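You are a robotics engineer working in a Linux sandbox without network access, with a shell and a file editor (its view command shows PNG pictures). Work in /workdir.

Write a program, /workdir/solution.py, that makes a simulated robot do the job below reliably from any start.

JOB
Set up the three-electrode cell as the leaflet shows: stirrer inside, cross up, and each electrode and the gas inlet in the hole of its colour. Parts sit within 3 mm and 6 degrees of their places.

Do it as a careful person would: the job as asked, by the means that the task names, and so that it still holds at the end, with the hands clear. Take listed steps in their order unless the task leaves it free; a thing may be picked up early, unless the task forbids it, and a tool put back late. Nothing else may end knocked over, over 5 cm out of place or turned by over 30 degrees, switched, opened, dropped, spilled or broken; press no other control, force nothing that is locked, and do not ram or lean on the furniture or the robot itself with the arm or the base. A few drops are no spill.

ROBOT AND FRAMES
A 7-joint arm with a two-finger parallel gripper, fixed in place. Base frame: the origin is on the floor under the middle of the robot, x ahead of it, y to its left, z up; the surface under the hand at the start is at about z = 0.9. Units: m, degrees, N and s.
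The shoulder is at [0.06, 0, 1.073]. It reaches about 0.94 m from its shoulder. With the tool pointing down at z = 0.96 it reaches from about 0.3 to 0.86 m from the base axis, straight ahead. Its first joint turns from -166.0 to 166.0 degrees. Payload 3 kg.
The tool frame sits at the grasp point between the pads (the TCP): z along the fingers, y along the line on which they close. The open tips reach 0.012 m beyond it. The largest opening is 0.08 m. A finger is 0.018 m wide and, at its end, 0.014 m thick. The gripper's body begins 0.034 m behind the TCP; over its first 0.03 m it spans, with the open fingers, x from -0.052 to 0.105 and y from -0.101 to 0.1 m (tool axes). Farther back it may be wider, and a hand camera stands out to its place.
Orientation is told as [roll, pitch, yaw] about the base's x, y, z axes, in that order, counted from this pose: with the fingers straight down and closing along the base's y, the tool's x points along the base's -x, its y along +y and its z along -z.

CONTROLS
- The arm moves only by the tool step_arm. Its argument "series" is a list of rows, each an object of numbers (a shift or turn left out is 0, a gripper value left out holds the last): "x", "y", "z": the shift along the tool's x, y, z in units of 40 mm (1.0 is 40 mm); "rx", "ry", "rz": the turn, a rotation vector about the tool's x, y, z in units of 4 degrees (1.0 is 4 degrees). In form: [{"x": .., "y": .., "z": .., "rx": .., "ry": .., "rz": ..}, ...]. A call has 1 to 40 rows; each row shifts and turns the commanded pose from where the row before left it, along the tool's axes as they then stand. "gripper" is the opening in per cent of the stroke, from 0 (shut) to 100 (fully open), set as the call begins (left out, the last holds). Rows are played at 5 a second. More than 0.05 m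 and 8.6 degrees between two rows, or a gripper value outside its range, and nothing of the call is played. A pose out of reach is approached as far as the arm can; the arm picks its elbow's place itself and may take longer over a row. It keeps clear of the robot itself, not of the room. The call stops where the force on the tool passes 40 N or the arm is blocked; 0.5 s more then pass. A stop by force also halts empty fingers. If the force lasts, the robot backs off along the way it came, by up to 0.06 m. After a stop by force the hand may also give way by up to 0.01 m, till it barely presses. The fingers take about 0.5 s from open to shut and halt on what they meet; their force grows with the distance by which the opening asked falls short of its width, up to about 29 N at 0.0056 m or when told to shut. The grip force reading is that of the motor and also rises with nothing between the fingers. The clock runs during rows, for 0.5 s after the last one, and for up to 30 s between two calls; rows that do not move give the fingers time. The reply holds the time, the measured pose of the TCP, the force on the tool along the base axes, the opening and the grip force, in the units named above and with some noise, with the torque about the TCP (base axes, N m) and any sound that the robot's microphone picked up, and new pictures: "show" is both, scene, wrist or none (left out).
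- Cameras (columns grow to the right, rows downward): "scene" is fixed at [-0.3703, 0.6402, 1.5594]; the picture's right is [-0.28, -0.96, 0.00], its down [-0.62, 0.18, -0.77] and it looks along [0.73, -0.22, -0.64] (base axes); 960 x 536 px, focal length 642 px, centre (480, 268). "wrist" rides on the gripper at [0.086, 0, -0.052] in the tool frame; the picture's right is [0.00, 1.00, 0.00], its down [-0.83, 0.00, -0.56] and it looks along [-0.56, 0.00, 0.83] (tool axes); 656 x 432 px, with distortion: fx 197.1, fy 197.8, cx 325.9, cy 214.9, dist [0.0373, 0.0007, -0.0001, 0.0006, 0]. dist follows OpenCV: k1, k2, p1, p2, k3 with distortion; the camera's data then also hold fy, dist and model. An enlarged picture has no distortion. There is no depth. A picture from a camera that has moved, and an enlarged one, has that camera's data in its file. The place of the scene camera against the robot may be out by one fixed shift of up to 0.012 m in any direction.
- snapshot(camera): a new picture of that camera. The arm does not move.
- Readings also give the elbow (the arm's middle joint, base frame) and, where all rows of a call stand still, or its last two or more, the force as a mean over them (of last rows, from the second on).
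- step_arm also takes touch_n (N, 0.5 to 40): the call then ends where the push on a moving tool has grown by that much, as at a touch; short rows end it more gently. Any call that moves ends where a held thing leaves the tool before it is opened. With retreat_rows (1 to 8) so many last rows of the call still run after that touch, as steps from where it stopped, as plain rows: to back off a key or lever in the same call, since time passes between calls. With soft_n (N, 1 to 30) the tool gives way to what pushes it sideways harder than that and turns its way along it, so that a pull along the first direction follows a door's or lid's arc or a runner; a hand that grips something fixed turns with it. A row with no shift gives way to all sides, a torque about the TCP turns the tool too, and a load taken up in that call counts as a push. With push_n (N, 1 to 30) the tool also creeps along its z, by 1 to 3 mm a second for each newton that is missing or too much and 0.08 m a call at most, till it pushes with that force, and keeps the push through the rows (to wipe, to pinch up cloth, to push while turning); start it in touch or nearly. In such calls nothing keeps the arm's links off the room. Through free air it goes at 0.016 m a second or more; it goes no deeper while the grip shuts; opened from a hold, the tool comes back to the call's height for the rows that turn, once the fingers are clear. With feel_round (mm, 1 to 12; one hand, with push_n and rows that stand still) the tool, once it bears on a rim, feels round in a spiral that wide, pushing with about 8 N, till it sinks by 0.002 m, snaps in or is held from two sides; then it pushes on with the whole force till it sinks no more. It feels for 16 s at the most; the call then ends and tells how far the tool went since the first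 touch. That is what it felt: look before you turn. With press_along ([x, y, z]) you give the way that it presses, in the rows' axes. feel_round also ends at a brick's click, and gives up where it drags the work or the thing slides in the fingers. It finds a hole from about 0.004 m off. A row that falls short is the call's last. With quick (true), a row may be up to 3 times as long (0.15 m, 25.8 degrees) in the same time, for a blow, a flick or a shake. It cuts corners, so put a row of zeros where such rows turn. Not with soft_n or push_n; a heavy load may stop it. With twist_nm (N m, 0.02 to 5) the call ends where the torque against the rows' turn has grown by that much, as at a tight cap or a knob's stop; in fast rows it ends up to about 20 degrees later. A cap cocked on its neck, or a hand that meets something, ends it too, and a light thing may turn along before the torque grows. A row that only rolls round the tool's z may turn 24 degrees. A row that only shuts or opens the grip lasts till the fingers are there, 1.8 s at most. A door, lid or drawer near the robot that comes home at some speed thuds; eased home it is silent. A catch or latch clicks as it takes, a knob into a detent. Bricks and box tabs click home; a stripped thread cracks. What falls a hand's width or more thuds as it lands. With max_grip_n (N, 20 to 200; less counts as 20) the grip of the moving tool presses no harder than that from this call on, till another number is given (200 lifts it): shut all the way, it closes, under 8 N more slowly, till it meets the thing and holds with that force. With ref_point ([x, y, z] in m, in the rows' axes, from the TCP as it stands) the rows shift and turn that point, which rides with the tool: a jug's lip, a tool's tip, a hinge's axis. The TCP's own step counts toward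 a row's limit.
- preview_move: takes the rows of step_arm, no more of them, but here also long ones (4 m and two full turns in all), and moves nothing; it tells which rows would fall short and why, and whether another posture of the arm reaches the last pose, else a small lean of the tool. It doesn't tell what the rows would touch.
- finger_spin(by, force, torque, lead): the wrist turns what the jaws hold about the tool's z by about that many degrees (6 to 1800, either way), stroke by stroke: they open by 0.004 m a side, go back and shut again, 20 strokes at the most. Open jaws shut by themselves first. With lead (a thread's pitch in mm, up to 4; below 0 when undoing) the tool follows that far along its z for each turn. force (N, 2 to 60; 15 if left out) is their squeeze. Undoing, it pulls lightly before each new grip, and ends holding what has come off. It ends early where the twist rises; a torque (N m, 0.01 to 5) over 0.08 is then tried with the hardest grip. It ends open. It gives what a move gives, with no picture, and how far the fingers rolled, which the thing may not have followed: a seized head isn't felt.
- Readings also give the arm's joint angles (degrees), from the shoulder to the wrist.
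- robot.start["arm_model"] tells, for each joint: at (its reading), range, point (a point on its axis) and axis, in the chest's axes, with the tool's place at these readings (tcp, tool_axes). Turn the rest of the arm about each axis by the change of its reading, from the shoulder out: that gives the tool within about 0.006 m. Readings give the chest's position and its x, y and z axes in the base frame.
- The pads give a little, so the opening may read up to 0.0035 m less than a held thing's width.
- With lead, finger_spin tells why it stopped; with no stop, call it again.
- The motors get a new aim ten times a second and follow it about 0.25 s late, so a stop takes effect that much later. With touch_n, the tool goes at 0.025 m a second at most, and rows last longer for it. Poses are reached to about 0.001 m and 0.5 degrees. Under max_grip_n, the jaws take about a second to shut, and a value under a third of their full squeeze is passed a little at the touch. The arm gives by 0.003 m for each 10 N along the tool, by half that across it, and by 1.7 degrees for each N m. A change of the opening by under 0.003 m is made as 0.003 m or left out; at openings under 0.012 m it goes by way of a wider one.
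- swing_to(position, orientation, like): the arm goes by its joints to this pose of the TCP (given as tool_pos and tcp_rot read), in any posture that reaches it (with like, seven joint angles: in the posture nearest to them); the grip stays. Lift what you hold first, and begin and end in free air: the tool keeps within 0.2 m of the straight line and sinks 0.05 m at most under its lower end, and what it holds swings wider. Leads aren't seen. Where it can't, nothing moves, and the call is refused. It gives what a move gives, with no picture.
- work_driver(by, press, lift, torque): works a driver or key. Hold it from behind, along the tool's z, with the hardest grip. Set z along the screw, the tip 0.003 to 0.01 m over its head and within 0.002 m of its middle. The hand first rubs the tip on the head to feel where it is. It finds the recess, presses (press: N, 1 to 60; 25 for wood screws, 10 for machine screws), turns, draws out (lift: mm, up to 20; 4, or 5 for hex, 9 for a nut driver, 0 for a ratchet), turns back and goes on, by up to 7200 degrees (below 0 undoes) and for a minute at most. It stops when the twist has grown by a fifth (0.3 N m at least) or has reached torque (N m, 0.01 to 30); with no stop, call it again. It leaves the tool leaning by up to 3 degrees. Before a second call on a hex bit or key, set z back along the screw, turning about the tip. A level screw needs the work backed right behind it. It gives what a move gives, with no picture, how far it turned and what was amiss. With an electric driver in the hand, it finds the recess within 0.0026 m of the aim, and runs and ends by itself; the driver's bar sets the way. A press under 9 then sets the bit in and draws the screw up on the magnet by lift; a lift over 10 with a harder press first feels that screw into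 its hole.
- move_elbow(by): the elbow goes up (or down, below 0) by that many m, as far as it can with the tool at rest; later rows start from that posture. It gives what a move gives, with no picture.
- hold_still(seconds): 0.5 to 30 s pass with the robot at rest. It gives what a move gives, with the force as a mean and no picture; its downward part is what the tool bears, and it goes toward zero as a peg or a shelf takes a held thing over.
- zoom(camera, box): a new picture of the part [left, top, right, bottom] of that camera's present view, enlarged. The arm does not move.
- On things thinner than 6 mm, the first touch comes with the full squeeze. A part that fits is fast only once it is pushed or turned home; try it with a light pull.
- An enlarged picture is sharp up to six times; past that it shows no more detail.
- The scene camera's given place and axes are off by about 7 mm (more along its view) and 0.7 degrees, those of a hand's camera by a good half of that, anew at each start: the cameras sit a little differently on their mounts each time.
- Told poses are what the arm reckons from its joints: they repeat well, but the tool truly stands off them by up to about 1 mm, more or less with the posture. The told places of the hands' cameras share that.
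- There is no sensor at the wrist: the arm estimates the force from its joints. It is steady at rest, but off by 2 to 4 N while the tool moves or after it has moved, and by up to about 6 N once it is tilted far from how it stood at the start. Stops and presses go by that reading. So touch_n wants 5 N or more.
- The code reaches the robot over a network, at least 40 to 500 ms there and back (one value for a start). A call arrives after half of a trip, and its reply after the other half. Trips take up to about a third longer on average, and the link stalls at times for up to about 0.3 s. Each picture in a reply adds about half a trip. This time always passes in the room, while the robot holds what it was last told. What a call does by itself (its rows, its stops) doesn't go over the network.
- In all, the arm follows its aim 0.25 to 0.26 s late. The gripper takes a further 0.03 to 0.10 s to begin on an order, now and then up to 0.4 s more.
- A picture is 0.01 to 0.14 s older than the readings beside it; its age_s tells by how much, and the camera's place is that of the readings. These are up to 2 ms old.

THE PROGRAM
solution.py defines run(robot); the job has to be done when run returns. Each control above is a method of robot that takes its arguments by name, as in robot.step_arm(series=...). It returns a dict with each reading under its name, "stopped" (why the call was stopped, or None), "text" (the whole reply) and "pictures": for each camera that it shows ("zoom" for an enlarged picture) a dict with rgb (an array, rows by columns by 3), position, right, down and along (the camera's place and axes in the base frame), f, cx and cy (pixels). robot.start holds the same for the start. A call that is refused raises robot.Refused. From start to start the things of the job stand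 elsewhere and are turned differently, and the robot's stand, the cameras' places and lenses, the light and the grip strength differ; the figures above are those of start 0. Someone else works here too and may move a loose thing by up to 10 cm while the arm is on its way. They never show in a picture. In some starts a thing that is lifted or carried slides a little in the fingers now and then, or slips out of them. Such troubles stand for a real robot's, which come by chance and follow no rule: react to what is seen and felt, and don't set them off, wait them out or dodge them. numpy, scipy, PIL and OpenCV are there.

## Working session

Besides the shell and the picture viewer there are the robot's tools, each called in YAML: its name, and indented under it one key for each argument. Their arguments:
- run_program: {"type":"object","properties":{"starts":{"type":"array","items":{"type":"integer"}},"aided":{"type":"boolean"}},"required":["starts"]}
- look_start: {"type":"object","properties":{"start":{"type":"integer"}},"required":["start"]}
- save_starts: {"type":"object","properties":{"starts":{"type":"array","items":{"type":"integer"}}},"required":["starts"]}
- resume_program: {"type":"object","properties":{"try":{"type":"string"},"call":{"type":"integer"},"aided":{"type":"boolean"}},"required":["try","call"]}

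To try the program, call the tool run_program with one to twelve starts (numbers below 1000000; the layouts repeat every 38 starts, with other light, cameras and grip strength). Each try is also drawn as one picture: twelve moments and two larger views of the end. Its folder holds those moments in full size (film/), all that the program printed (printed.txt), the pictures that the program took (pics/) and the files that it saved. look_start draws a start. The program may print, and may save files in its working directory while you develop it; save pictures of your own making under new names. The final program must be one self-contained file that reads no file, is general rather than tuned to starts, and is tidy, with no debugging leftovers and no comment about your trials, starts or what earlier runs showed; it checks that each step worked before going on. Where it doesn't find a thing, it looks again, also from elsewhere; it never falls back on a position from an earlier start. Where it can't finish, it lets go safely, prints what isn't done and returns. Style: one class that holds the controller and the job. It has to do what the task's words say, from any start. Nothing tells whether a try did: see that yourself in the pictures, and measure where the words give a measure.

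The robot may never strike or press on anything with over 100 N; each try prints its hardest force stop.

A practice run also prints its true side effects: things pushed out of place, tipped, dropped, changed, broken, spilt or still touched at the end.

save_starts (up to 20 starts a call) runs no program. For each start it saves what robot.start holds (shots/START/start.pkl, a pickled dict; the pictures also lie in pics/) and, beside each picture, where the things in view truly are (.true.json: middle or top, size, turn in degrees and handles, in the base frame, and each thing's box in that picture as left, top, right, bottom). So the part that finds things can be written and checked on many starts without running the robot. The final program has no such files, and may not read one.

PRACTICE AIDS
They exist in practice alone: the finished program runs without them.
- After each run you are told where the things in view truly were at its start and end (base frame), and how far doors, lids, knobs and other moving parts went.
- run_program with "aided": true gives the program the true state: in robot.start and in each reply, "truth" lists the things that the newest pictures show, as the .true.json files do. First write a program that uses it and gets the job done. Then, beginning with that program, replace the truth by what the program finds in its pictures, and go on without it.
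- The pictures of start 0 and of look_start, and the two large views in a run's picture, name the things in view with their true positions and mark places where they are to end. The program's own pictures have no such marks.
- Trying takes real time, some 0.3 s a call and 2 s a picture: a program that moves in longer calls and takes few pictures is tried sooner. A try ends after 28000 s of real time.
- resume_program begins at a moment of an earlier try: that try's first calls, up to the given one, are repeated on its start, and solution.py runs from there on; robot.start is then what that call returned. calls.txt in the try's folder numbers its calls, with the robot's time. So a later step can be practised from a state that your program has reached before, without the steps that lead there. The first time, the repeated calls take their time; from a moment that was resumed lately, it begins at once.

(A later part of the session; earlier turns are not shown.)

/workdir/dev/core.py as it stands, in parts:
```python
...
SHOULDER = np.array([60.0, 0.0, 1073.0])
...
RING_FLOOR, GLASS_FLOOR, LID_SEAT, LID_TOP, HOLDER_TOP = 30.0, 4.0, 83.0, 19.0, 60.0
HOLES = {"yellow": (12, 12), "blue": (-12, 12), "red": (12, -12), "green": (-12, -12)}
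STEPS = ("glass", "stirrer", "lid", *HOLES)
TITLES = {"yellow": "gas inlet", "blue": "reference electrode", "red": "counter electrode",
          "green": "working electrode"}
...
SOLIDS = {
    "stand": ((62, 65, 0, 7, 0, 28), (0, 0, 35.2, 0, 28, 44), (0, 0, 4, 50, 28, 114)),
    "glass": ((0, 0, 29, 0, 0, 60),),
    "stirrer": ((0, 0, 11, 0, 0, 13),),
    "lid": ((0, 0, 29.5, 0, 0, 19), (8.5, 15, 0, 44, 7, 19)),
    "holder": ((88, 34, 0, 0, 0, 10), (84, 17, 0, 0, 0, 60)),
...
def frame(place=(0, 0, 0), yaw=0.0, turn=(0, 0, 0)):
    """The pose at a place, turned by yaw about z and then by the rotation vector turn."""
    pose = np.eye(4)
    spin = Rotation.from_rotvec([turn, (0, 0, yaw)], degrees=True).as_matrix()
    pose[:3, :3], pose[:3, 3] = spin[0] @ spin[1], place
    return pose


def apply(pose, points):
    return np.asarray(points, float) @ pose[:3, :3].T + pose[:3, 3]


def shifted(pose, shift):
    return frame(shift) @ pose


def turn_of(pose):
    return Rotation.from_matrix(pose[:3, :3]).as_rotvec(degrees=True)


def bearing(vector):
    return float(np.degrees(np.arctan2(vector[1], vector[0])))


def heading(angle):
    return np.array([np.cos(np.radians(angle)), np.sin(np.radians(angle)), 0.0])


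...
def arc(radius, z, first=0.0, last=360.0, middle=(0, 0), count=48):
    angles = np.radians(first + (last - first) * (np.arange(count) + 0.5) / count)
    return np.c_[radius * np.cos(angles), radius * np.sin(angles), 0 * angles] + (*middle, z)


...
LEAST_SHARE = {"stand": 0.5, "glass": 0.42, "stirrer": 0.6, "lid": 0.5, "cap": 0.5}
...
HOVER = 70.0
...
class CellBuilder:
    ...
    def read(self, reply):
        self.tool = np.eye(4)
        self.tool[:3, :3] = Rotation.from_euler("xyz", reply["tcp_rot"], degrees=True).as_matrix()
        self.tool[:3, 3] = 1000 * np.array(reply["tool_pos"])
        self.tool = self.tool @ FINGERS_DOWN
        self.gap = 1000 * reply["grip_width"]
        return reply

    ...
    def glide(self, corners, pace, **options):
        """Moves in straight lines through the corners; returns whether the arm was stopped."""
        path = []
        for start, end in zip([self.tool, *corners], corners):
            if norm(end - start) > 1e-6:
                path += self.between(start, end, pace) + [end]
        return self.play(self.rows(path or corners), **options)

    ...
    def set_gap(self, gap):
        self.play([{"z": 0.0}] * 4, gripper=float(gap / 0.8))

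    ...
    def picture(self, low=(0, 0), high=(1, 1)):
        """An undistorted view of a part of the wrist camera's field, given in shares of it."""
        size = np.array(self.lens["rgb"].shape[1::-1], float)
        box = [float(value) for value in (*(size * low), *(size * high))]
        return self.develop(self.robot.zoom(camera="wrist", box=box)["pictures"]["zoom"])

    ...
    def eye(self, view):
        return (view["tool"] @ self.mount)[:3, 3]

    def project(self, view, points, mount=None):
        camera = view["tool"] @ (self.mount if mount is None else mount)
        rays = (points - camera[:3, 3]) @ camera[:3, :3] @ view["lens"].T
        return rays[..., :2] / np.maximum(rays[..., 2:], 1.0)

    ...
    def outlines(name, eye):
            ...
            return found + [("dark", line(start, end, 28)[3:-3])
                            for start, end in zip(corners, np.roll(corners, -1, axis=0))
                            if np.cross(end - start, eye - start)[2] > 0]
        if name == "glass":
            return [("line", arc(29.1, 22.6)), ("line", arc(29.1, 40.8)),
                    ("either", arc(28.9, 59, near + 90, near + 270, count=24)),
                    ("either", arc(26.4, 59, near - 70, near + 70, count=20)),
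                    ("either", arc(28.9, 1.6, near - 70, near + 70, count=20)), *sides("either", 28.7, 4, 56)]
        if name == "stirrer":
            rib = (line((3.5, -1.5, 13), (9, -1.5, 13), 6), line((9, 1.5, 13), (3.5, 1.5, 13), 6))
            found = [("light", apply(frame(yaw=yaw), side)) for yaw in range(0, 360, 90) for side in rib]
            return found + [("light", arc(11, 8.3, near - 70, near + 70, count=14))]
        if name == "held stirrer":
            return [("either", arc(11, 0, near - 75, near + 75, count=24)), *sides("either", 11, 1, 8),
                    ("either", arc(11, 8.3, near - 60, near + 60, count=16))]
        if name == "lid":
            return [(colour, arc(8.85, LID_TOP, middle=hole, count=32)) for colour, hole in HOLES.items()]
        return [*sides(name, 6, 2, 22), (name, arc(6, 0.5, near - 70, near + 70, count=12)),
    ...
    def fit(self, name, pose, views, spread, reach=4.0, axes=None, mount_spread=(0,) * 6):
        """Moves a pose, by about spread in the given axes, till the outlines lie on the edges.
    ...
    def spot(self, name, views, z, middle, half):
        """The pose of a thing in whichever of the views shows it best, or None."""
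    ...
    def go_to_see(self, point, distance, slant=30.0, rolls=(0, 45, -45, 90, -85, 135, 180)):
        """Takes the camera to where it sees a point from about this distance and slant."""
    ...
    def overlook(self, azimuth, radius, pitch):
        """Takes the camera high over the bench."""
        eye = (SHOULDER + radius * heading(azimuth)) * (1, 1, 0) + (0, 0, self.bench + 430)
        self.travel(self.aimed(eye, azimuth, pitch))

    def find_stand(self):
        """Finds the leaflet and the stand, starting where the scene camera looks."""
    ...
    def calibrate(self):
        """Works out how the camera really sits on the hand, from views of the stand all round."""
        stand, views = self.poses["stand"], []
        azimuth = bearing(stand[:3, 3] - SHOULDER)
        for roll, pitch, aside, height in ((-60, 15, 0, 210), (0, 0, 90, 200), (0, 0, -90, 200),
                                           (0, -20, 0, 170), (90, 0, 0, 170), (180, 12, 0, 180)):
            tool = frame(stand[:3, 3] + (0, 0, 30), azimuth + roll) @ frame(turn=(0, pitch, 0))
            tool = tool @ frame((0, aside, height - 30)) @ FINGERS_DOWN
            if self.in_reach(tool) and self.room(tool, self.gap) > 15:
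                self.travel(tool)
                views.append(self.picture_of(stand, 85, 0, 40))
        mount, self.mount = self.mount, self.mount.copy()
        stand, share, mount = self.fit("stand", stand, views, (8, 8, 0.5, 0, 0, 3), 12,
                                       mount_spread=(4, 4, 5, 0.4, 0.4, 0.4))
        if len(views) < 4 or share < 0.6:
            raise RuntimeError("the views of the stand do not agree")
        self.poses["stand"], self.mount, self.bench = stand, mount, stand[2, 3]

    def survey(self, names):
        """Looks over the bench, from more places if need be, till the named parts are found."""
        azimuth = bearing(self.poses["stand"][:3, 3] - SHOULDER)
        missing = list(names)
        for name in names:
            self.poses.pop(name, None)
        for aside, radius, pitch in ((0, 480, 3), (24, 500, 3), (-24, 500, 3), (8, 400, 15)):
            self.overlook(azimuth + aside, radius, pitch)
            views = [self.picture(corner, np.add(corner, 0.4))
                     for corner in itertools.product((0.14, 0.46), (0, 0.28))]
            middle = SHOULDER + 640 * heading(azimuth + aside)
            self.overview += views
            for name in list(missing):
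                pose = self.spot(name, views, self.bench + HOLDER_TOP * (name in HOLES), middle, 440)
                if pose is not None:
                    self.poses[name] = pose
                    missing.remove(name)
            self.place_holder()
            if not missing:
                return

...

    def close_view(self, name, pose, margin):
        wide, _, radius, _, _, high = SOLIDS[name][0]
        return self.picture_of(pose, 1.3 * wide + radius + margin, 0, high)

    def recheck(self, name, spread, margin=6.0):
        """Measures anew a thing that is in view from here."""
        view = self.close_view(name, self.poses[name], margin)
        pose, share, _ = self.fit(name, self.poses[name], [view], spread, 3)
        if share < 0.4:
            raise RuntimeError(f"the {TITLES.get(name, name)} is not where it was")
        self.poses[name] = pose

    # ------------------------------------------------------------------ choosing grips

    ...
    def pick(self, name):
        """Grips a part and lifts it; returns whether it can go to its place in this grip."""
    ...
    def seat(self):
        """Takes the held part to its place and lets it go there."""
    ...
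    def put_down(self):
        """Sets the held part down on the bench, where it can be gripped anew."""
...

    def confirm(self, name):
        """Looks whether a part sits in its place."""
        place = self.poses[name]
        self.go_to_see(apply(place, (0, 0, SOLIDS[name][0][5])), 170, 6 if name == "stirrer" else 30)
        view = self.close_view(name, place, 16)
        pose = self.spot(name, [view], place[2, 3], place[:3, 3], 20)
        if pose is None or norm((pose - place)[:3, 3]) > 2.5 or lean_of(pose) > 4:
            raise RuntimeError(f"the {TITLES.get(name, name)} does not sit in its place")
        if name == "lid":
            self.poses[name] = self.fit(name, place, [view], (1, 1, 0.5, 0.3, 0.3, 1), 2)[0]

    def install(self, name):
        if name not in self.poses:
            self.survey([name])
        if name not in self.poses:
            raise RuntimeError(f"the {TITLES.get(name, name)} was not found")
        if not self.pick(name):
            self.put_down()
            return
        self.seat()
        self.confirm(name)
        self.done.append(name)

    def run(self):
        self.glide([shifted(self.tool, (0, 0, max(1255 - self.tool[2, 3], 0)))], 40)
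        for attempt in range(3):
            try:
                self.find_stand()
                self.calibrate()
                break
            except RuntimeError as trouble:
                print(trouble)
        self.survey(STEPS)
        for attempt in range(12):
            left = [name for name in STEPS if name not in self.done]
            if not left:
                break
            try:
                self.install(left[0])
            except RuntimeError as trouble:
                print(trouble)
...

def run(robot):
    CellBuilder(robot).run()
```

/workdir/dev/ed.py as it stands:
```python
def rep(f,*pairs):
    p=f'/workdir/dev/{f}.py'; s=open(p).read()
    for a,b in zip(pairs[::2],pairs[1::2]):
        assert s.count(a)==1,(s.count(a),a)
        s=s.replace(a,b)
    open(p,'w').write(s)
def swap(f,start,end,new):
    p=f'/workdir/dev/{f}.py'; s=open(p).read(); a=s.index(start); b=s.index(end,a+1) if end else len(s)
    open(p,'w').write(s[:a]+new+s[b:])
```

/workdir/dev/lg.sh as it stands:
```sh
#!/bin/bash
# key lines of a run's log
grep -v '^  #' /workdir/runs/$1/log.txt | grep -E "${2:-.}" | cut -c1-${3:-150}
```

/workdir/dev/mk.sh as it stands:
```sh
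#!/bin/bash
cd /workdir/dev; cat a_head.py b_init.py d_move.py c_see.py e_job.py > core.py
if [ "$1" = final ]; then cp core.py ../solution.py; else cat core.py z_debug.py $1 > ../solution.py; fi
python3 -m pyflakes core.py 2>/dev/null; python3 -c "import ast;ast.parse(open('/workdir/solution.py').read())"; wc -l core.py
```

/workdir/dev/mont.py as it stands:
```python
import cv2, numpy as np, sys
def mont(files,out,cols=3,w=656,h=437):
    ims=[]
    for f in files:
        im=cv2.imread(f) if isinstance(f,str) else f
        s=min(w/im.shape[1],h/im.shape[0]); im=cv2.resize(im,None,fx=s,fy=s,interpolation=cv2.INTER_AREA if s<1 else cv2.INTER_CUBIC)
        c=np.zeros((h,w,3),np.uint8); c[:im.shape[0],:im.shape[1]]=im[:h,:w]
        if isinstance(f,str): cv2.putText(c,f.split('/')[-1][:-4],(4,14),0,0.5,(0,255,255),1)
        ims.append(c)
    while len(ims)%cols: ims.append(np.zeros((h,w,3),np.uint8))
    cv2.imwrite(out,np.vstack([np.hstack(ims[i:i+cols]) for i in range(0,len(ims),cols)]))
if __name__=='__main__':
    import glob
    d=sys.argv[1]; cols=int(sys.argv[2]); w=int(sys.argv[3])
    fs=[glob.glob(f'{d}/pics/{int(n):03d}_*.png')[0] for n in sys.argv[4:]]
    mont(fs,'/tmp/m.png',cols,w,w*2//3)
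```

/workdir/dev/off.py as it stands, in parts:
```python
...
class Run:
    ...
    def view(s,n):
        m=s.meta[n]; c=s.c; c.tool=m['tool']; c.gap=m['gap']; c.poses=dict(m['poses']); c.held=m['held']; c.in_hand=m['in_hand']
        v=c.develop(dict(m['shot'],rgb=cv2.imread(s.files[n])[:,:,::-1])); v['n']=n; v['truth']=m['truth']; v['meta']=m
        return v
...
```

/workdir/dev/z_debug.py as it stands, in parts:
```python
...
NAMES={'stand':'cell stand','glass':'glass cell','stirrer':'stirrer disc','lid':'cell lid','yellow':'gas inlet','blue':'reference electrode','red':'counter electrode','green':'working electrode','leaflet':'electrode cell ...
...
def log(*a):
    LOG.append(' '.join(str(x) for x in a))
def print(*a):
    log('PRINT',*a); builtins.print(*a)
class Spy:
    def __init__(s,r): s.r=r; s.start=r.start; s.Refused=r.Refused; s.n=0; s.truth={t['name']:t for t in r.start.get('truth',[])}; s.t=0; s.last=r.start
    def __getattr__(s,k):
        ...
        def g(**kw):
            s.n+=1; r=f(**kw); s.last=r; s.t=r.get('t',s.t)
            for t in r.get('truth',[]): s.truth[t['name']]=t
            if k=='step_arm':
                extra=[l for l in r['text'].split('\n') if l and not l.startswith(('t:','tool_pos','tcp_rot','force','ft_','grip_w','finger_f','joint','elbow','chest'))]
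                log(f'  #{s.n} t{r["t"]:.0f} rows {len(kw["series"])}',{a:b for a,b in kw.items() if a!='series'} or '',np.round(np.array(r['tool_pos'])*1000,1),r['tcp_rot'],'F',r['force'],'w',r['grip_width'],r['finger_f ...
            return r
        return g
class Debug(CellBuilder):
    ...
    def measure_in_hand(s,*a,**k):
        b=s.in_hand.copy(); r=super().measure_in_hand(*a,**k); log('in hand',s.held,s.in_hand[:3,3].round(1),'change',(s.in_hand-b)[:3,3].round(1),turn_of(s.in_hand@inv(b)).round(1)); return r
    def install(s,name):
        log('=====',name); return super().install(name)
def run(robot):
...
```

View /tmp/m.png

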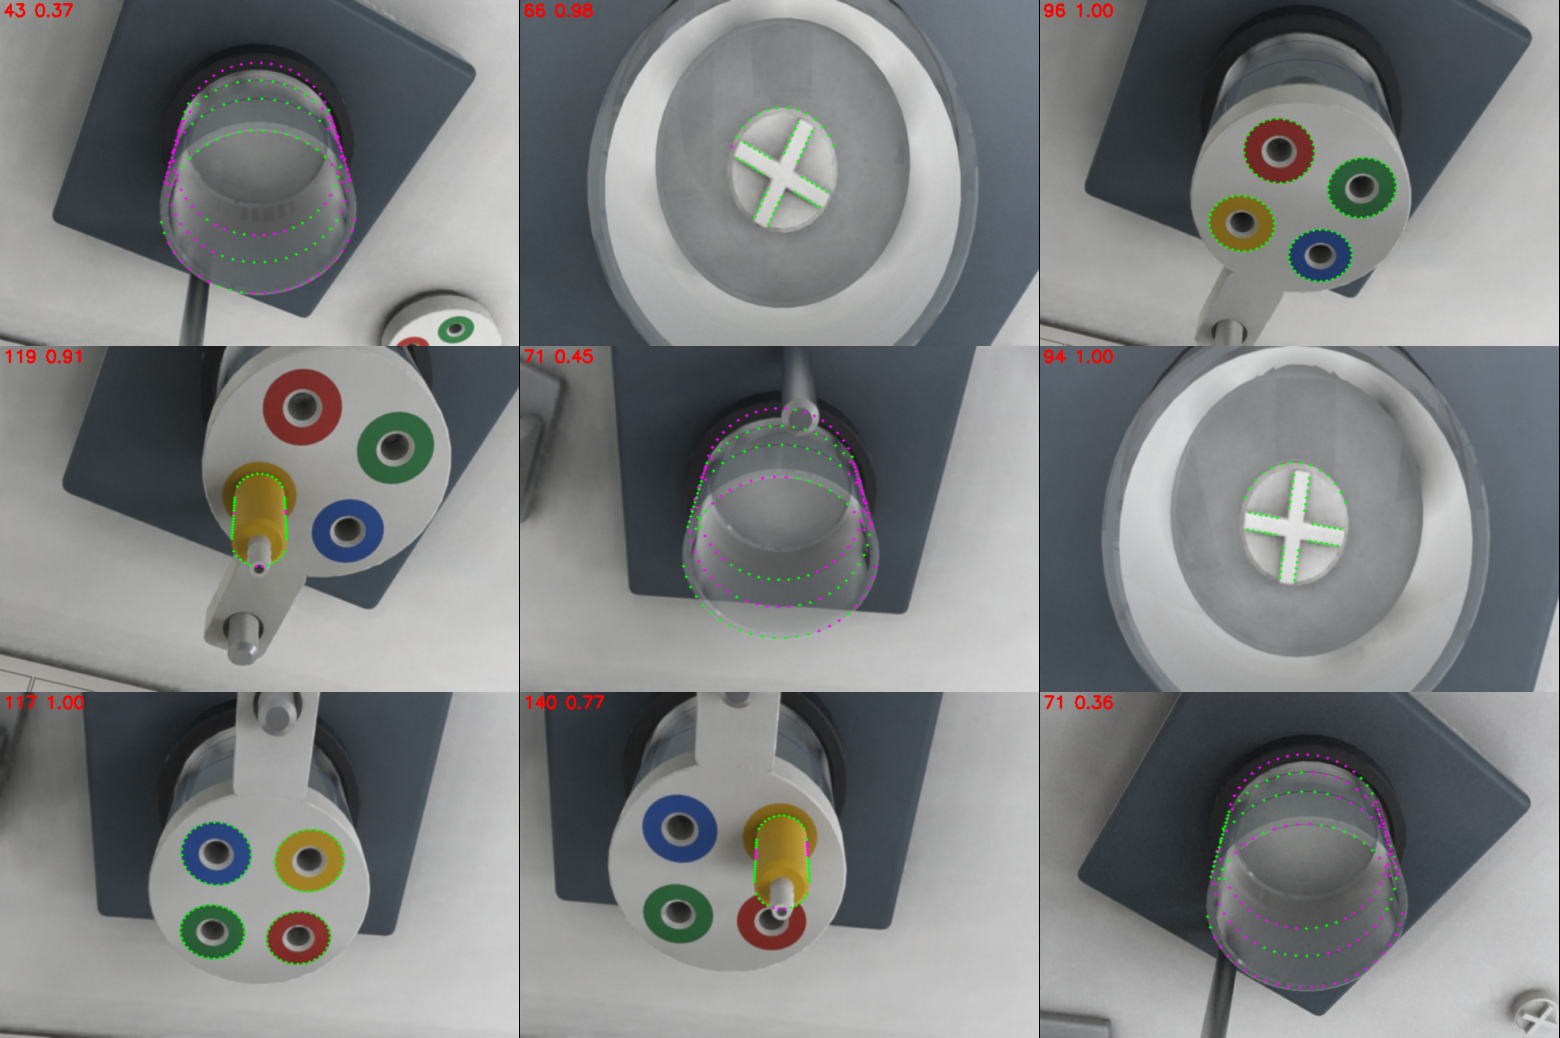

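```bash
cd /workdir/dev; cat > /tmp/t.py <<'E'
exec(open('/workdir/dev/off.py').read())
ims=[]
for run,n in [('011_start0',57),('012_start1',57),('012_start3',71),('012_start5',71),('012_start7',43)]:
    r=Run(run); c=r.c; v=r.view(n); place=v['meta']['poses']['glass']; eye=apply(inv(place),c.eye(v)); near=bearing(eye)
    rad=np.arange(22,34.01,0.5); out=[]
    for a,b in((-50,50),(130,230)):
        prof=[]
        for R in rad:
            uv=np.float32(c.project(v,apply(place,arc(R,60,near+a,near+b))))
            prof.append(cv2.remap(v['rgb'].mean(2),uv[None,:,0],uv[None,:,1],1).mean())
        print(run,a,' '.join(f'{int(100*x):2d}' for x in prof))
print(' '*15,' '.join(f'{int(x):2d}' if x==int(x) else '  ' for x in rad))
E
python3 /tmp/t.py
```

```text
011_start0 -50 60 60 60 60 61 61 62 62 62 63 71 69 68 67 66 54 51 50 50 48 47 47 46 46 45
011_start0 130 51 51 51 51 51 51 50 50 51 51 53 57 65 62 51 53 55 57 58 59 61 62 64 66 69
012_start1 -50 66 66 67 67 67 68 68 68 68 67 72 72 72 69 57 54 53 52 51 49 48 46 46 46 45
012_start1 130 50 50 50 50 50 50 50 51 53 56 60 63 65 68 68 62 62 64 66 67 69 71 72 74 75
012_start3 -50 64 64 64 64 64 64 65 65 65 67 72 71 71 71 67 57 53 52 51 50 49 47 46 45 43
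012_start3 130 73 73 74 75 76 76 77 78 81 83 84 83 85 89 88 88 88 89 89 89 90 90 90 91 91
012_start5 -50 61 61 62 62 62 63 65 63 62 62 62 60 58 57 56 54 52 49 48 47 46 45 44 43 41
012_start5 130 49 49 49 49 49 49 48 50 51 51 50 49 49 47 46 48 51 52 54 54 56 58 61 63 65
012_start7 -50 66 66 66 66 66 67 67 67 67 68 72 72 73 72 65 57 53 52 51 50 49 48 47 46 44
012_start7 130 63 64 65 65 66 66 67 68 70 72 73 74 74 76 73 70 70 70 70 70 71 71 71 71 70
                22    23    24    25    26    27    28    29    30    31    32    33    34
```

```bash
cd /workdir/runs/010_start2; ls | head -20; head -c 1500 printed.txt; cat calls.txt | head -12 | cut -c1-160; ls ../012_start4; grep -n -i -B3 -A3 'left the' ../012_start4/log.txt | cut -c1-330
```

```text
calls.txt
film
film.png
log.pkl
pics
printed.txt
solution.py
1 1.2 s step_arm
2 3.9 s step_arm
3 4.0 s zoom
4 4.2 s zoom
5 4.5 s zoom
6 4.7 s zoom
7 4.9 s zoom
8 6.5 s step_arm
9 6.6 s zoom
10 9.1 s step_arm
11 9.3 s zoom
12 13.4 s step_arm
calls.txt
film
film.png
log.txt
pics
printed.txt
solution.py
views.pkl
34-  #30 t60 rows 4 {'touch_n': 7.0} [297.6 701.9 949.4] [-0.1, -0.6, 80.1] F [-3.3, 1.1, 0.5] w 0.08 0.1  err [0.4 0.2 0.1] [-0.  0. -0.]
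35-  #31 t61 rows 4 {'gripper': 0.0} [297.5 701.9 949.2] [-0.1, -0.6, 80.1] F [-3.2, 0.8, 0.8] w 0.0575 32.8 mean force: [-3.19, 0.89, 0.75]
36-  #32 t63 rows 4  [297.3 701.7 979.3] [-0.1, -0.6, 80.1] F [-3.5, -1.5, -0.1] w 0.0575 33.1  err [-0.2 -0.2  0.1] [-0.  0. -0.]
37:  #33 t65 rows 33  [ 297.8  701.2 1090.4] [-0.1, -0.6, 80.0] F [-1.0, -0.3, 2.9] w 0.0 24.8 stopped in row 5: the held thing left the tool; the commanded pose is now the measured one
38-PRINT the glass slipped out of the fingers
39-PRINT done: []
40-PRINT cpu 15 t 65 calls 33
```

```bash
cd /workdir/dev; cat > /tmp/e.py <<'E'
import sys; sys.path.insert(0,'/workdir/dev')
from ed import *
rep('c_see','''        if name == "stirrer":
            rib =''','''        if name == "seated glass":
            return [("light", arc(29, 60))]
        if name == "stirrer":
            rib =''')
rep('e_job','share < 0.6:','share < 0.35:','        mount, self.mount = self.mount, self.mount.copy()\n','')
swap('e_job','    def survey(','    def close_view(','''    def follow(self, name, views):
        """The pose of a known thing if the views show it where it was, else None."""
        if name not in self.poses:
            return None
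        old = self.poses[name]
        if name != "stand":
            return self.spot(name, views, old[2, 3], old[:3, 3], 12)
        share, pose = max((self.fit(name, old, [view], (2, 2, 0, 0, 0, 1), 4)[1::-1] for view in views),
                          key=lambda result: result[0])
        return old if share > LEAST_SHARE[name] and norm((pose - old)[:3, 3]) < 4 else None

    def survey(self, needed):
        """Brings all poses up to date; looks from more places till the stand and a part are found."""
        azimuth = bearing(self.poses["stand"][:3, 3] - SHOULDER)
        missing = [name for name in ("stand", *STEPS) if name not in self.done and name != self.held]
        self.overview = []
        for aside, radius, pitch in ((0, 480, 3), (24, 500, 3), (-24, 500, 3), (8, 400, 15)):
            self.overlook(azimuth + aside, radius, pitch)
            views = [self.picture(corner, np.add(corner, 0.4))
                     for corner in itertools.product((0.14, 0.46), (0, 0.28))]
            middle = SHOULDER + 640 * heading(azimuth + aside)
            self.overview += views
            for name in list(missing):
                pose = self.follow(name, views)
                if pose is None:
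                    pose = self.spot(name, views, self.bench + HOLDER_TOP * (name in HOLES), middle, 440)
                if pose is not None:
                    self.update(name, pose)
                    missing.remove(name)
            self.place_holder()
            if "stand" not in missing and needed not in missing:
                return
        raise RuntimeError(f"the {TITLES.get(missing[0], missing[0])} was not found")

    def update(self, name, pose):
        """Takes a new pose for a thing; what sits on the stand goes along with it."""
        if name == "stand":
            for part in self.done:
                self.poses[part] = pose @ inv(self.poses[name]) @ self.poses[part]
        self.poses[name] = pose

    def place_holder(self):
        """The holder stands under the row of electrodes that are still in it."""
        slots = {"blue": -60, "green": -20, "yellow": 20, "red": 60}
        known = [(slot, self.poses[name][:3, 3]) for name, slot in slots.items() if name in self.poses
                 and name not in self.done and abs(self.poses[name][2, 3] - self.bench - HOLDER_TOP) < 6]
        if len(known) > 1 or known and "holder" in self.poses:
            (first, start), (_, end) = known[0], known[-1]
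            yaw = bearing(end - start if len(known) > 1 else self.poses["holder"][:3, 0])
            self.poses["holder"] = frame((*start[:2], self.bench), yaw) @ frame((-first, 0, 0))

''')
rep('e_job','''            raise RuntimeError(f"the {TITLES.get(name, name)} is not where it was")
        self.poses[name] = pose

    # --''','''            raise RuntimeError(f"the {TITLES.get(name, name)} is not where it was")
        self.update(name, pose)

    # --''')
swap('e_job','    def confirm(','def run(robot)','''    def confirm(self, name):
        """Looks whether a part sits in its place."""
        place = self.poses[name]
        self.go_to_see(apply(place, (0, 0, SOLIDS[name][0][5])), 170, 6 if name in ("glass", "stirrer") else 30)
        view = self.close_view(name, place, 16)
        spread = (2, 2, 0, 0, 0, {"stirrer": 10, "lid": 2}.get(name, 0))
        pose, share, _ = self.fit("seated glass" if name == "glass" else name, place, [view], spread, 3)
        if share < 0.55 or norm((pose - place)[:3, 3]) > 3:
            raise RuntimeError(f"the {TITLES.get(name, name)} does not sit in its place")
        if name == "lid":
            self.poses[name] = pose

    def install(self, name):
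        self.survey(name)
        if not self.held and not self.pick(name):
            self.put_down()
            return
        self.seat()
        self.confirm(name)
        self.done.append(name)

    def run(self):
        self.glide([shifted(self.tool, (0, 0, max(1255 - self.tool[2, 3], 0)))], 40)
        for attempt in range(3):
            try:
                self.find_stand()
                self.calibrate()
                break
            except RuntimeError as trouble:
                print(trouble)
        troubles = 0
        for attempt in range(16):
            left = [name for name in STEPS if name not in self.done]
            if not left or troubles > 2:
                break
            try:
                self.install(left[0])
            except RuntimeError as trouble:
                print(trouble)
                troubles += 1
                if self.held or "sit" in str(trouble) or "slipped" in str(trouble):
                    break
                if self.tool[2, 3] < 1050:
                    self.set_gap(max(self.gap + 10, 30) if self.gap < 70 else 80)
                    self.glide([self.tool @ frame((0, 0, -HOVER))], 12)
        self.overlook(bearing(self.poses["stand"][:3, 3] - SHOULDER), 480, 3)
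        self.picture()
        print("left:", left)


''')
rep('z_debug','''            for t in r.get('truth',[]): s.truth[t['name']]=t
''','''            for t in r.get('truth',[]):
                o=s.truth.get(t['name'])
                if o and t['name']!=NAMES.get(s.cur) and norm(np.subtract(o['centre'],t['centre']))>0.004: print('MOVED',t['name'],f't{s.seen.get(t["name"],0):.0f}-{s.t:.0f} cur',s.cur,(1000*np.subtract(t['centre'],o['centre'])).round(),t['yaw']-o['yaw'],t['tilt'])
                s.truth[t['name']]=t; s.seen[t['name']]=s.t
''','s.t=0; s.last','s.t=0; s.cur=None; s.seen={}; s.last',"log('=====',name);","log('=====',name); s.robot.cur=name;",
"log('in hand',s.held","(print if norm((s.in_hand-b)[:3,3])>2.5 or norm(turn_of(s.in_hand@inv(b)))>3 else log)('in hand',s.held")
E
python3 /tmp/e.py; ./mk.sh
```

```text
993 core.py
```

run_program:
  starts: [0,2,3,5,6,7,8,9]
  aided: true

```text
start 0: the program ran to its end; ended at 336 s after 220 calls; force stops 0; side effects: none; picture: runs/013_start0/film.png
truly, at the start (base frame, m): cell stand middle [0.325, 0.544, 0.957], turned -52.0 degrees; glass cell middle [0.112, 0.605, 0.93], turned 64.0 degrees; stirrer disc middle [0.071, 0.702, 0.907], turned 132.0 degrees; cell lid middle [0.284, 0.706, 0.909], turned 8.0 degrees; reference electrode middle [0.423, 0.42, 0.953], turned -73.0 degrees; working electrode middle [0.434, 0.382, 0.953], turned -73.0 degrees; gas inlet middle [0.446, 0.343, 0.954], turned -73.0 degrees; counter electrode middle [0.457, 0.305, 0.953], turned -73.0 degrees; electrode holder middle [0.44, 0.363, 0.93], turned -73.0 degrees
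truly, at the end (base frame, m): cell stand middle [0.325, 0.544, 0.957], turned -52.0 degrees; glass cell middle [0.32, 0.539, 0.96], turned 147.0 degrees; stirrer disc middle [0.32, 0.539, 0.94], turned 128.0 degrees; cell lid middle [0.332, 0.548, 0.992], turned -52.0 degrees; reference electrode middle [0.322, 0.556, 0.995], turned -9.0 degrees; working electrode middle [0.304, 0.541, 0.995], turned -141.0 degrees; gas inlet middle [0.337, 0.538, 0.996], turned -40.0 degrees; counter electrode middle [0.318, 0.522, 0.995], turned 101.0 degrees; electrode holder middle [0.439, 0.363, 0.93], turned -73.0 degrees; electrode cell leaflet middle [0.549, 0.674, 1.033], turned -45.0 degrees
left: []
cpu 23 t 336 calls 220

start 2: the program ran to its end; ended at 340 s after 196 calls; force stops 0; side effects: none; picture: runs/013_start2/film.png
truly, at the start (base frame, m): cell stand middle [0.368, 0.57, 0.957], turned -116.0 degrees; glass cell middle [0.225, 0.805, 0.93], turned 169.0 degrees; stirrer disc middle [0.431, 0.667, 0.907], turned 117.0 degrees; cell lid middle [0.365, 0.768, 0.915], turned 26.0 degrees; reference electrode middle [0.551, 0.549, 0.953], turned -36.0 degrees; working electrode middle [0.583, 0.526, 0.953], turned -36.0 degrees; gas inlet middle [0.616, 0.503, 0.954], turned -36.0 degrees; counter electrode middle [0.648, 0.479, 0.953], turned -36.0 degrees
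truly, at the end (base frame, m): cell stand middle [0.368, 0.57, 0.957], turned -116.0 degrees; glass cell middle [0.362, 0.573, 0.96], turned -142.0 degrees; stirrer disc middle [0.499, 0.599, 0.907], turned 69.0 degrees; cell lid middle [0.365, 0.768, 0.915], turned 26.0 degrees; reference electrode middle [0.551, 0.549, 0.953], turned -36.0 degrees; working electrode middle [0.583, 0.526, 0.953], turned -36.0 degrees; gas inlet middle [0.616, 0.503, 0.954], turned -36.0 degrees; counter electrode middle [0.648, 0.479, 0.953], turned -36.0 degrees; electrode holder middle [0.6, 0.514, 0.93], turned -36.0 degrees
in hand stirrer [-5.8  0.1 16.5] change [-3.8  0.1  1.3] [ 0. -3.  0.]
the stirrer is not where it was
in hand stirrer [-1.5 -0.  17.5] change [-4.1 -0.   2.9] [-0.   4.7  0. ]
in hand stirrer [-7.1 -0.1 18.7] change [-4.8 -0.1  3.4] [-0.1 -0.4  0. ]
the stirrer is not where it was
in hand stirrer [-1.2  0.2 16.8] change [-3.2  0.2  2. ] [-0.   4.4 -0. ]
in hand stirrer [-7.1  0.1 18.4] change [-4.9  0.1  3.2] [-0.  -2.9  0. ]
the stirrer is not where it was
left: ['stirrer', 'lid', 'yellow', 'blue', 'red', 'green']
cpu 50 t 340 calls 196

start 3: the program ran to its end; ended at 282 s after 147 calls; force stops 0; side effects: ec yellow is still touched; picture: runs/013_start3/film.png
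truly, at the start (base frame, m): cell stand middle [0.441, 0.483, 0.957], turned 136.0 degrees; glass cell middle [0.385, 0.692, 0.93], turned 33.0 degrees; stirrer disc middle [0.315, 0.626, 0.907], turned 122.0 degrees; cell lid middle [0.281, 0.516, 0.909], turned 165.0 degrees; reference electrode middle [0.535, 0.4, 0.953], turned -65.0 degrees; working electrode middle [0.551, 0.364, 0.953], turned -65.0 degrees; gas inlet middle [0.568, 0.328, 0.954], turned -65.0 degrees; counter electrode middle [0.585, 0.291, 0.953], turned -65.0 degrees
truly, at the end (base frame, m): cell stand middle [0.441, 0.483, 0.957], turned 136.0 degrees; glass cell middle [0.446, 0.489, 0.96], turned 31.0 degrees; stirrer disc middle [0.447, 0.489, 0.94], turned 43.0 degrees; cell lid middle [0.436, 0.478, 0.992], turned 137.0 degrees; reference electrode middle [0.535, 0.4, 0.953], turned -65.0 degrees; working electrode middle [0.551, 0.364, 0.953], turned -65.0 degrees; gas inlet middle [0.412, 0.45, 1.248], turned -73.0 degrees; counter electrode middle [0.585, 0.291, 0.953], turned -65.0 degrees; electrode holder middle [0.56, 0.346, 0.93], turned -65.0 degrees; electrode cell leaflet middle [0.607, 0.678, 1.033], turned -45.0 degrees
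in hand stirrer [-0.2 -0.3 21.5] change [-0.7 -0.3  0. ] [-0.   3.2 -0. ]
the gas inlet does not go in
left: ['yellow', 'blue', 'red', 'green']
cpu 19 t 281 calls 147

start 5: the program ran to its end; ended at 182 s after 103 calls; force stops 0; side effects: none; picture: runs/013_start5/film.png
truly, at the start (base frame, m): cell stand middle [0.434, 0.49, 0.957], turned -74.0 degrees; glass cell middle [0.33, 0.586, 0.93], turned -145.0 degrees; stirrer disc middle [0.399, 0.646, 0.907], turned 121.0 degrees; cell lid middle [0.466, 0.697, 0.909], turned -116.0 degrees; reference electrode middle [0.625, 0.523, 0.953], turned -46.0 degrees; working electrode middle [0.652, 0.495, 0.953], turned -46.0 degrees; gas inlet middle [0.68, 0.466, 0.954], turned -46.0 degrees; counter electrode middle [0.708, 0.437, 0.953], turned -46.0 degrees
truly, at the end (base frame, m): cell stand middle [0.47, 0.433, 0.957], turned -75.0 degrees; glass cell middle [0.463, 0.431, 0.96], turned -60.0 degrees; stirrer disc middle [0.463, 0.431, 0.941], turned -165.0 degrees; cell lid middle [0.47, 0.692, 0.909], turned -109.0 degrees; reference electrode middle [0.625, 0.523, 0.953], turned -46.0 degrees; working electrode middle [0.652, 0.495, 0.953], turned -46.0 degrees; gas inlet middle [0.68, 0.466, 0.954], turned -46.0 degrees; counter electrode middle [0.708, 0.437, 0.953], turned -46.0 degrees; electrode cell leaflet middle [0.651, 0.756, 1.033], turned -45.0 degrees; lid rest middle [0.313, 0.837, 0.903], turned -45.0 degrees; electrode holder middle [0.666, 0.48, 0.93], turned -46.0 degrees; wash bottle middle [0.763, 0.976, 1.005], turned 165.0 degrees
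MOVED cell stand t16-18 cur None [ 20. -30.   0.] 1.0 0
MOVED cell stand t18-18 cur None [  8. -13.   0.] -1.0 0
MOVED cell stand t18-23 cur None [  8. -14.   0.] -1.0 0
the views of the stand do not agree
in hand stirrer [ 0.2  0.1 21.7] change [-0.3  0.1 -0.2] [ 0.   3.1 -0. ]
the lid slipped out of the fingers
t call last):
  File "solution.py", line 1061, in run
    try: c.run()
         ~~~~~^^
  File "solution.py", line 987, in run
    self.overlook(bearing(self.poses["stand"][:3, 3] - SHOULDER), 480, 3)
    ~~~~~~~~~~~~~^^^^^^^^^^^^^^^^^^^^^^^^^^^^^^^^^^^^^^^^^^^^^^^^^^^^^^^^
  File "solution.py", line 649, in overlook
    self.travel(self.aimed(eye, azimuth, pitch))
    ~~~~~~~~~~~^^^^^^^^^^^^^^^^^^^^^^^^^^^^^^^^^
  File "solution.py", line 290, in travel
    stopped = self.glide(self.route(goal), 30 if self.held else 42)
                         ~~~~~~~~~~^^^^^^
  File "solution.py", line 248, in route
    raise RuntimeError("no clear way for the arm")
RuntimeError: no clear way for the arm

cpu 19 t 182 calls 103

start 6: the program ran to its end; ended at 135 s after 82 calls; force stops 0; side effects: none; picture: runs/013_start6/film.png
truly, at the start (base frame, m): cell stand middle [0.292, 0.529, 0.957], turned 172.0 degrees; glass cell middle [0.133, 0.733, 0.93], turned -14.0 degrees; stirrer disc middle [-0.014, 0.718, 0.907], turned 162.0 degrees; cell lid middle [0.147, 0.44, 0.909], turned 92.0 degrees; reference electrode middle [0.45, 0.483, 0.953], turned 16.0 degrees; working electrode middle [0.488, 0.494, 0.953], turned 16.0 degrees; gas inlet middle [0.527, 0.505, 0.954], turned 16.0 degrees; counter electrode middle [0.565, 0.517, 0.953], turned 16.0 degrees; lid rest middle [0.03, 0.613, 0.903], turned 0.0 degrees; electrode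 cell leaflet middle [0.399, 0.754, 1.033], turned 2.0 degrees; electrode holder middle [0.507, 0.5, 0.93], turned 16.0 degrees
truly, at the end (base frame, m): cell stand middle [0.292, 0.529, 0.957], turned 172.0 degrees; glass cell middle [0.292, 0.536, 0.96], turned 178.0 degrees; stirrer disc middle [-0.014, 0.718, 0.907], turned 162.0 degrees; cell lid middle [0.147, 0.44, 0.909], turned 92.0 degrees; reference electrode middle [0.45, 0.483, 0.953], turned 16.0 degrees; working electrode middle [0.488, 0.494, 0.953], turned 16.0 degrees; gas inlet middle [0.527, 0.505, 0.954], turned 16.0 degrees; counter electrode middle [0.565, 0.517, 0.953], turned 16.0 degrees; electrode cell leaflet middle [0.399, 0.754, 1.033], turned 2.0 degrees; electrode holder middle [0.507, 0.5, 0.93], turned 16.0 degrees
in hand glass [19.2 -0.2 47.5] change [ 1.9 -0.2 -2.1] [-0.1  0.9  0. ]
the stirrer is not where it was
the stirrer is not where it was
the stirrer is not where it was
left: ['stirrer', 'lid', 'yellow', 'blue', 'red', 'green']
cpu 25 t 135 calls 82

start 7: the program ran to its end; ended at 414 s after 248 calls; force stops 0; side effects: none; picture: runs/013_start7/film.png
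truly, at the start (base frame, m): cell stand middle [0.414, 0.518, 0.957], turned -103.0 degrees; glass cell middle [0.295, 0.365, 0.93], turned 133.0 degrees; stirrer disc middle [0.239, 0.516, 0.907], turned 167.0 degrees; cell lid middle [0.206, 0.769, 0.909], turned -18.0 degrees; reference electrode middle [0.581, 0.322, 0.953], turned -60.0 degrees; working electrode middle [0.601, 0.287, 0.953], turned -60.0 degrees; gas inlet middle [0.621, 0.252, 0.954], turned -60.0 degrees; counter electrode middle [0.641, 0.218, 0.953], turned -60.0 degrees; electrode holder middle [0.611, 0.27, 0.93], turned -60.0 degrees
truly, at the end (base frame, m): cell stand middle [0.414, 0.518, 0.957], turned -103.0 degrees; glass cell middle [0.408, 0.52, 0.96], turned -166.0 degrees; stirrer disc middle [0.407, 0.522, 0.94], turned 167.0 degrees; cell lid middle [0.422, 0.517, 0.992], turned -105.0 degrees; reference electrode middle [0.423, 0.53, 0.995], turned -51.0 degrees; working electrode middle [0.4, 0.536, 0.995], turned 21.0 degrees; gas inlet middle [0.416, 0.507, 0.996], turned -71.0 degrees; counter electrode middle [0.393, 0.513, 0.995], turned -101.0 degrees; electrode cell leaflet middle [0.607, 0.607, 1.033], turned -45.0 degrees; lid rest middle [0.278, 0.66, 0.903], turned -45.0 degrees
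in hand lid [-4.1 -0.6 20. ] change [-3.5 -0.1 -0.6] [  0.2 -15.2   1. ]
left: []
cpu 24 t 414 calls 248

start 8: the program ran to its end; ended at 407 s after 266 calls; force stops 0; side effects: none; picture: runs/013_start8/film.png
truly, at the start (base frame, m): cell stand middle [0.218, 0.52, 0.957], turned 38.0 degrees; glass cell middle [0.356, 0.587, 0.93], turned -45.0 degrees; stirrer disc middle [0.111, 0.561, 0.907], turned 101.0 degrees; cell lid middle [-0.02, 0.607, 0.909], turned -116.0 degrees; reference electrode middle [0.325, 0.384, 0.953], turned -5.0 degrees; working electrode middle [0.365, 0.38, 0.953], turned -5.0 degrees; gas inlet middle [0.404, 0.376, 0.954], turned -5.0 degrees; counter electrode middle [0.444, 0.372, 0.953], turned -5.0 degrees; electrode holder middle [0.385, 0.378, 0.93], turned -5.0 degrees; lid rest middle [0.136, 0.73, 0.903], turned -45.0 degrees
truly, at the end (base frame, m): cell stand middle [0.218, 0.52, 0.957], turned 38.0 degrees; glass cell middle [0.223, 0.515, 0.96], turned -137.0 degrees; stirrer disc middle [0.224, 0.514, 0.94], turned 128.0 degrees; cell lid middle [0.213, 0.527, 0.992], turned 39.0 degrees; reference electrode middle [0.206, 0.517, 0.995], turned -22.0 degrees; working electrode middle [0.221, 0.499, 0.995], turned 19.0 degrees; gas inlet middle [0.225, 0.532, 0.996], turned 49.0 degrees; counter electrode middle [0.239, 0.514, 0.995], turned 78.0 degrees; electrode holder middle [0.384, 0.378, 0.93], turned -5.0 degrees; lid rest middle [0.136, 0.73, 0.903], turned -45.0 degrees; electrode cell leaflet middle [0.548, 0.636, 1.033], turned -42.0 degrees
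in hand stirrer [-5.1  0.2 16.8] change [-2.8  0.2  1.6] [-0.  6. -0.]
the fingers did not close on the stirrer as they should
in hand stirrer [-0.2  0.4 20.9] change [-0.2  0.4 -0.8] [-0.   3.3  0. ]
left: []
cpu 36 t 407 calls 266

start 9: the program ran to its end; ended at 131 s after 62 calls; force stops 0; side effects: ec stirrer is still touched; picture: runs/013_start9/film.png
truly, at the start (base frame, m): cell stand middle [0.372, 0.598, 0.957], turned 43.0 degrees; glass cell middle [0.231, 0.56, 0.93], turned -45.0 degrees; stirrer disc middle [0.209, 0.864, 0.913], turned -100.0 degrees; cell lid middle [0.082, 0.678, 0.909], turned 117.0 degrees; reference electrode middle [0.451, 0.483, 0.953], turned -42.0 degrees; working electrode middle [0.481, 0.457, 0.953], turned -42.0 degrees; gas inlet middle [0.51, 0.43, 0.954], turned -42.0 degrees; counter electrode middle [0.54, 0.403, 0.953], turned -42.0 degrees
truly, at the end (base frame, m): cell stand middle [0.372, 0.598, 0.957], turned 43.0 degrees; glass cell middle [0.377, 0.594, 0.96], turned -141.0 degrees; stirrer disc middle [0.329, 0.5, 1.265], turned 85.0 degrees; cell lid middle [0.082, 0.678, 0.909], turned 117.0 degrees; reference electrode middle [0.451, 0.483, 0.953], turned -42.0 degrees; working electrode middle [0.481, 0.457, 0.953], turned -42.0 degrees; gas inlet middle [0.51, 0.43, 0.954], turned -42.0 degrees; counter electrode middle [0.54, 0.403, 0.953], turned -42.0 degrees; electrode holder middle [0.495, 0.443, 0.93], turned -42.0 degrees; electrode cell leaflet middle [0.589, 0.695, 1.033], turned -33.0 degrees
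there is no room to put the stirrer down
left: ['stirrer', 'lid', 'yellow', 'blue', 'red', 'green']
cpu 17 t 130 calls 62
```

```bash
cd /workdir; dev/lg.sh 013_start2 '' 130 | sed -n '/===== stirrer/,$p' | grep -v 'yellow\|blue\|red\|green\|fit stand\|spot lid' | head -42; echo; dev/lg.sh 013_start6 'stirrer' 130 | head -12; echo;  dev/lg.sh 013_start9 'stirrer' 130 | head -12
```

```text
===== stirrer
spot stirrer [45, 46, 47, 48] ERR 0.7 1.2 0.8 a0.5 lean 0.0/0
grip stirrer r 764 roll 167 slant 10 (40, False) room 15.9
spot stirrer [51] ERR 0.0 0.5 0.8 a0.1 lean 0.0/0
grip stirrer r 763 roll 166 slant 10 (40, False) room 14.4
spot stirrer [53] ERR -0.4 0.2 0.8 a-0.0 lean 0.0/0
fit stirrer [51, 53] share 0.52 moved [-0.1  0.2 -0.8] ERR -0.5 0.4 0.1 a0.2 lean 0.1/0
fit held stirrer [62] share 0.81 moved [-3.5 -0.1 -1.9] ERR -3.6 0.1 -2.3 a0.2 lean 2.8/0
PRINT in hand stirrer [-5.8  0.1 16.5] change [-3.8  0.1  1.3] [ 0. -3.  0.]
===== stirrer
spot stirrer [68, 69, 70, 71] ERR 2.0 2.2 -1.3 a-0.1 lean 0.0/0
grip stirrer r 743 roll -74 slant 10 (40, False) room 7.3
spot stirrer [74] ERR 2.4 0.9 -1.3 a-0.1 lean 0.0/0
grip stirrer r 743 roll 106 slant 10 (40, False) room 7.5
spot stirrer [76] ERR None
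PRINT the stirrer is not where it was
===== stirrer
spot stirrer [80, 81, 82, 83] ERR 1.0 1.6 0.8 a-0.2 lean 0.0/0
grip stirrer r 742 roll -74 slant 10 (40, False) room 8.5
spot stirrer [86] ERR -0.1 0.7 0.8 a0.0 lean 0.0/0
grip stirrer r 741 roll -74 slant 10 (40, False) room 8.8
spot stirrer [88] ERR -0.5 0.5 0.8 a0.0 lean 0.0/0
fit stirrer [86, 88] share 0.87 moved [ 0.  -0.   0.2] ERR -0.7 0.6 1.3 a0.0 lean 0.1/0
fit held stirrer [97] share 0.68 moved [ 4.3 -1.6 -2.1] ERR 2.8 0.1 -1.3 a0.0 lean 4.8/1
PRINT in hand stirrer [-1.5 -0.  17.5] change [-4.1 -0.   2.9] [-0.   4.7  0. ]
===== stirrer
spot stirrer [103, 104, 105, 106] ERR 0.4 1.9 0.1 a-0.0 lean 0.0/0
grip stirrer r 739 roll 126 slant 10 (40, False) room 10.7
spot stirrer [109] ERR 0.1 1.0 0.1 a-0.2 lean 0.0/0
grip stirrer r 738 roll 125 slant 10 (40, False) room 11.3
spot stirrer [111] ERR -0.1 0.3 0.1 a-0.2 lean 0.0/0
fit stirrer [109, 111] share 0.94 moved [ 0. -0. -0.] ERR 0.7 0.2 1.7 a-0.2 lean 0.0/0
fit held stirrer [120] share 0.58 moved [-4.1  0.1 -4.2] ERR -3.4 0.7 -2.1 a-0.2 lean 0.4/0
PRINT in hand stirrer [-7.1 -0.1 18.7] change [-4.8 -0.1  3.4] [-0.1 -0.4  0. ]
===== stirrer
spot stirrer [126, 127, 128, 129] ERR 1.4 2.2 -1.2 a0.5 lean 0.0/0
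grip stirrer r 744 roll 107 slant 10 (40, False) room 8.9
spot stirrer [132] ERR -0.6 1.3 -1.2 a0.4 lean 0.0/0
grip stirrer r 742 roll 107 slant 10 (40, False) room 8.1
spot stirrer [134] ERR None
PRINT the stirrer is not where it was
===== stirrer

spot stirrer [17, 18, 19, 20] ERR -1.9 1.5 0.3 a0.1 lean 0.0/0
===== stirrer
spot stirrer [46, 47, 48, 49] ERR -2.1 1.6 0.3 a0.7 lean 0.0/0
grip stirrer r 724 roll 22 slant 0 (30, True) room 47.8
spot stirrer [52] ERR 0.2 0.3 0.3 a0.6 lean 0.0/0
grip stirrer r 722 roll 22 slant 0 (30, True) room 47.8
spot stirrer [54] ERR None
PRINT the stirrer is not where it was
===== stirrer
spot stirrer [58, 59, 60, 61] ERR -1.7 1.5 0.3 a0.4 lean 0.0/0
grip stirrer r 723 roll 21 slant 0 (30, True) room 47.8
spot stirrer [64] ERR 0.2 0.0 0.3 a0.5 lean 0.0/0

spot stirrer [17, 18, 19, 20] ERR 1.3 5.9 -5.1 a-0.9 lean 0.0/0
===== stirrer
spot stirrer [45, 46, 47, 48] ERR 0.7 6.6 -5.1 a-1.3 lean 0.0/0
grip stirrer r 882 roll 168 slant 30 (40, False) room 22.2
spot stirrer [51] ERR -2.2 0.7 -5.1 a-0.6 lean 0.0/0
grip stirrer r 876 roll 159 slant 30 (40, False) room 22.2
spot stirrer [53] ERR 0.5 -0.4 -5.1 a-0.2 lean 0.0/0
fit stirrer [51, 53] share 1.00 moved [-0.  -0.2 -0.2] ERR 0.7 -0.2 1.3 a-0.5 lean 0.2/0
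PRINT there is no room to put the stirrer down
PRINT left: ['stirrer', 'lid', 'yellow', 'blue', 'red', 'green']
```

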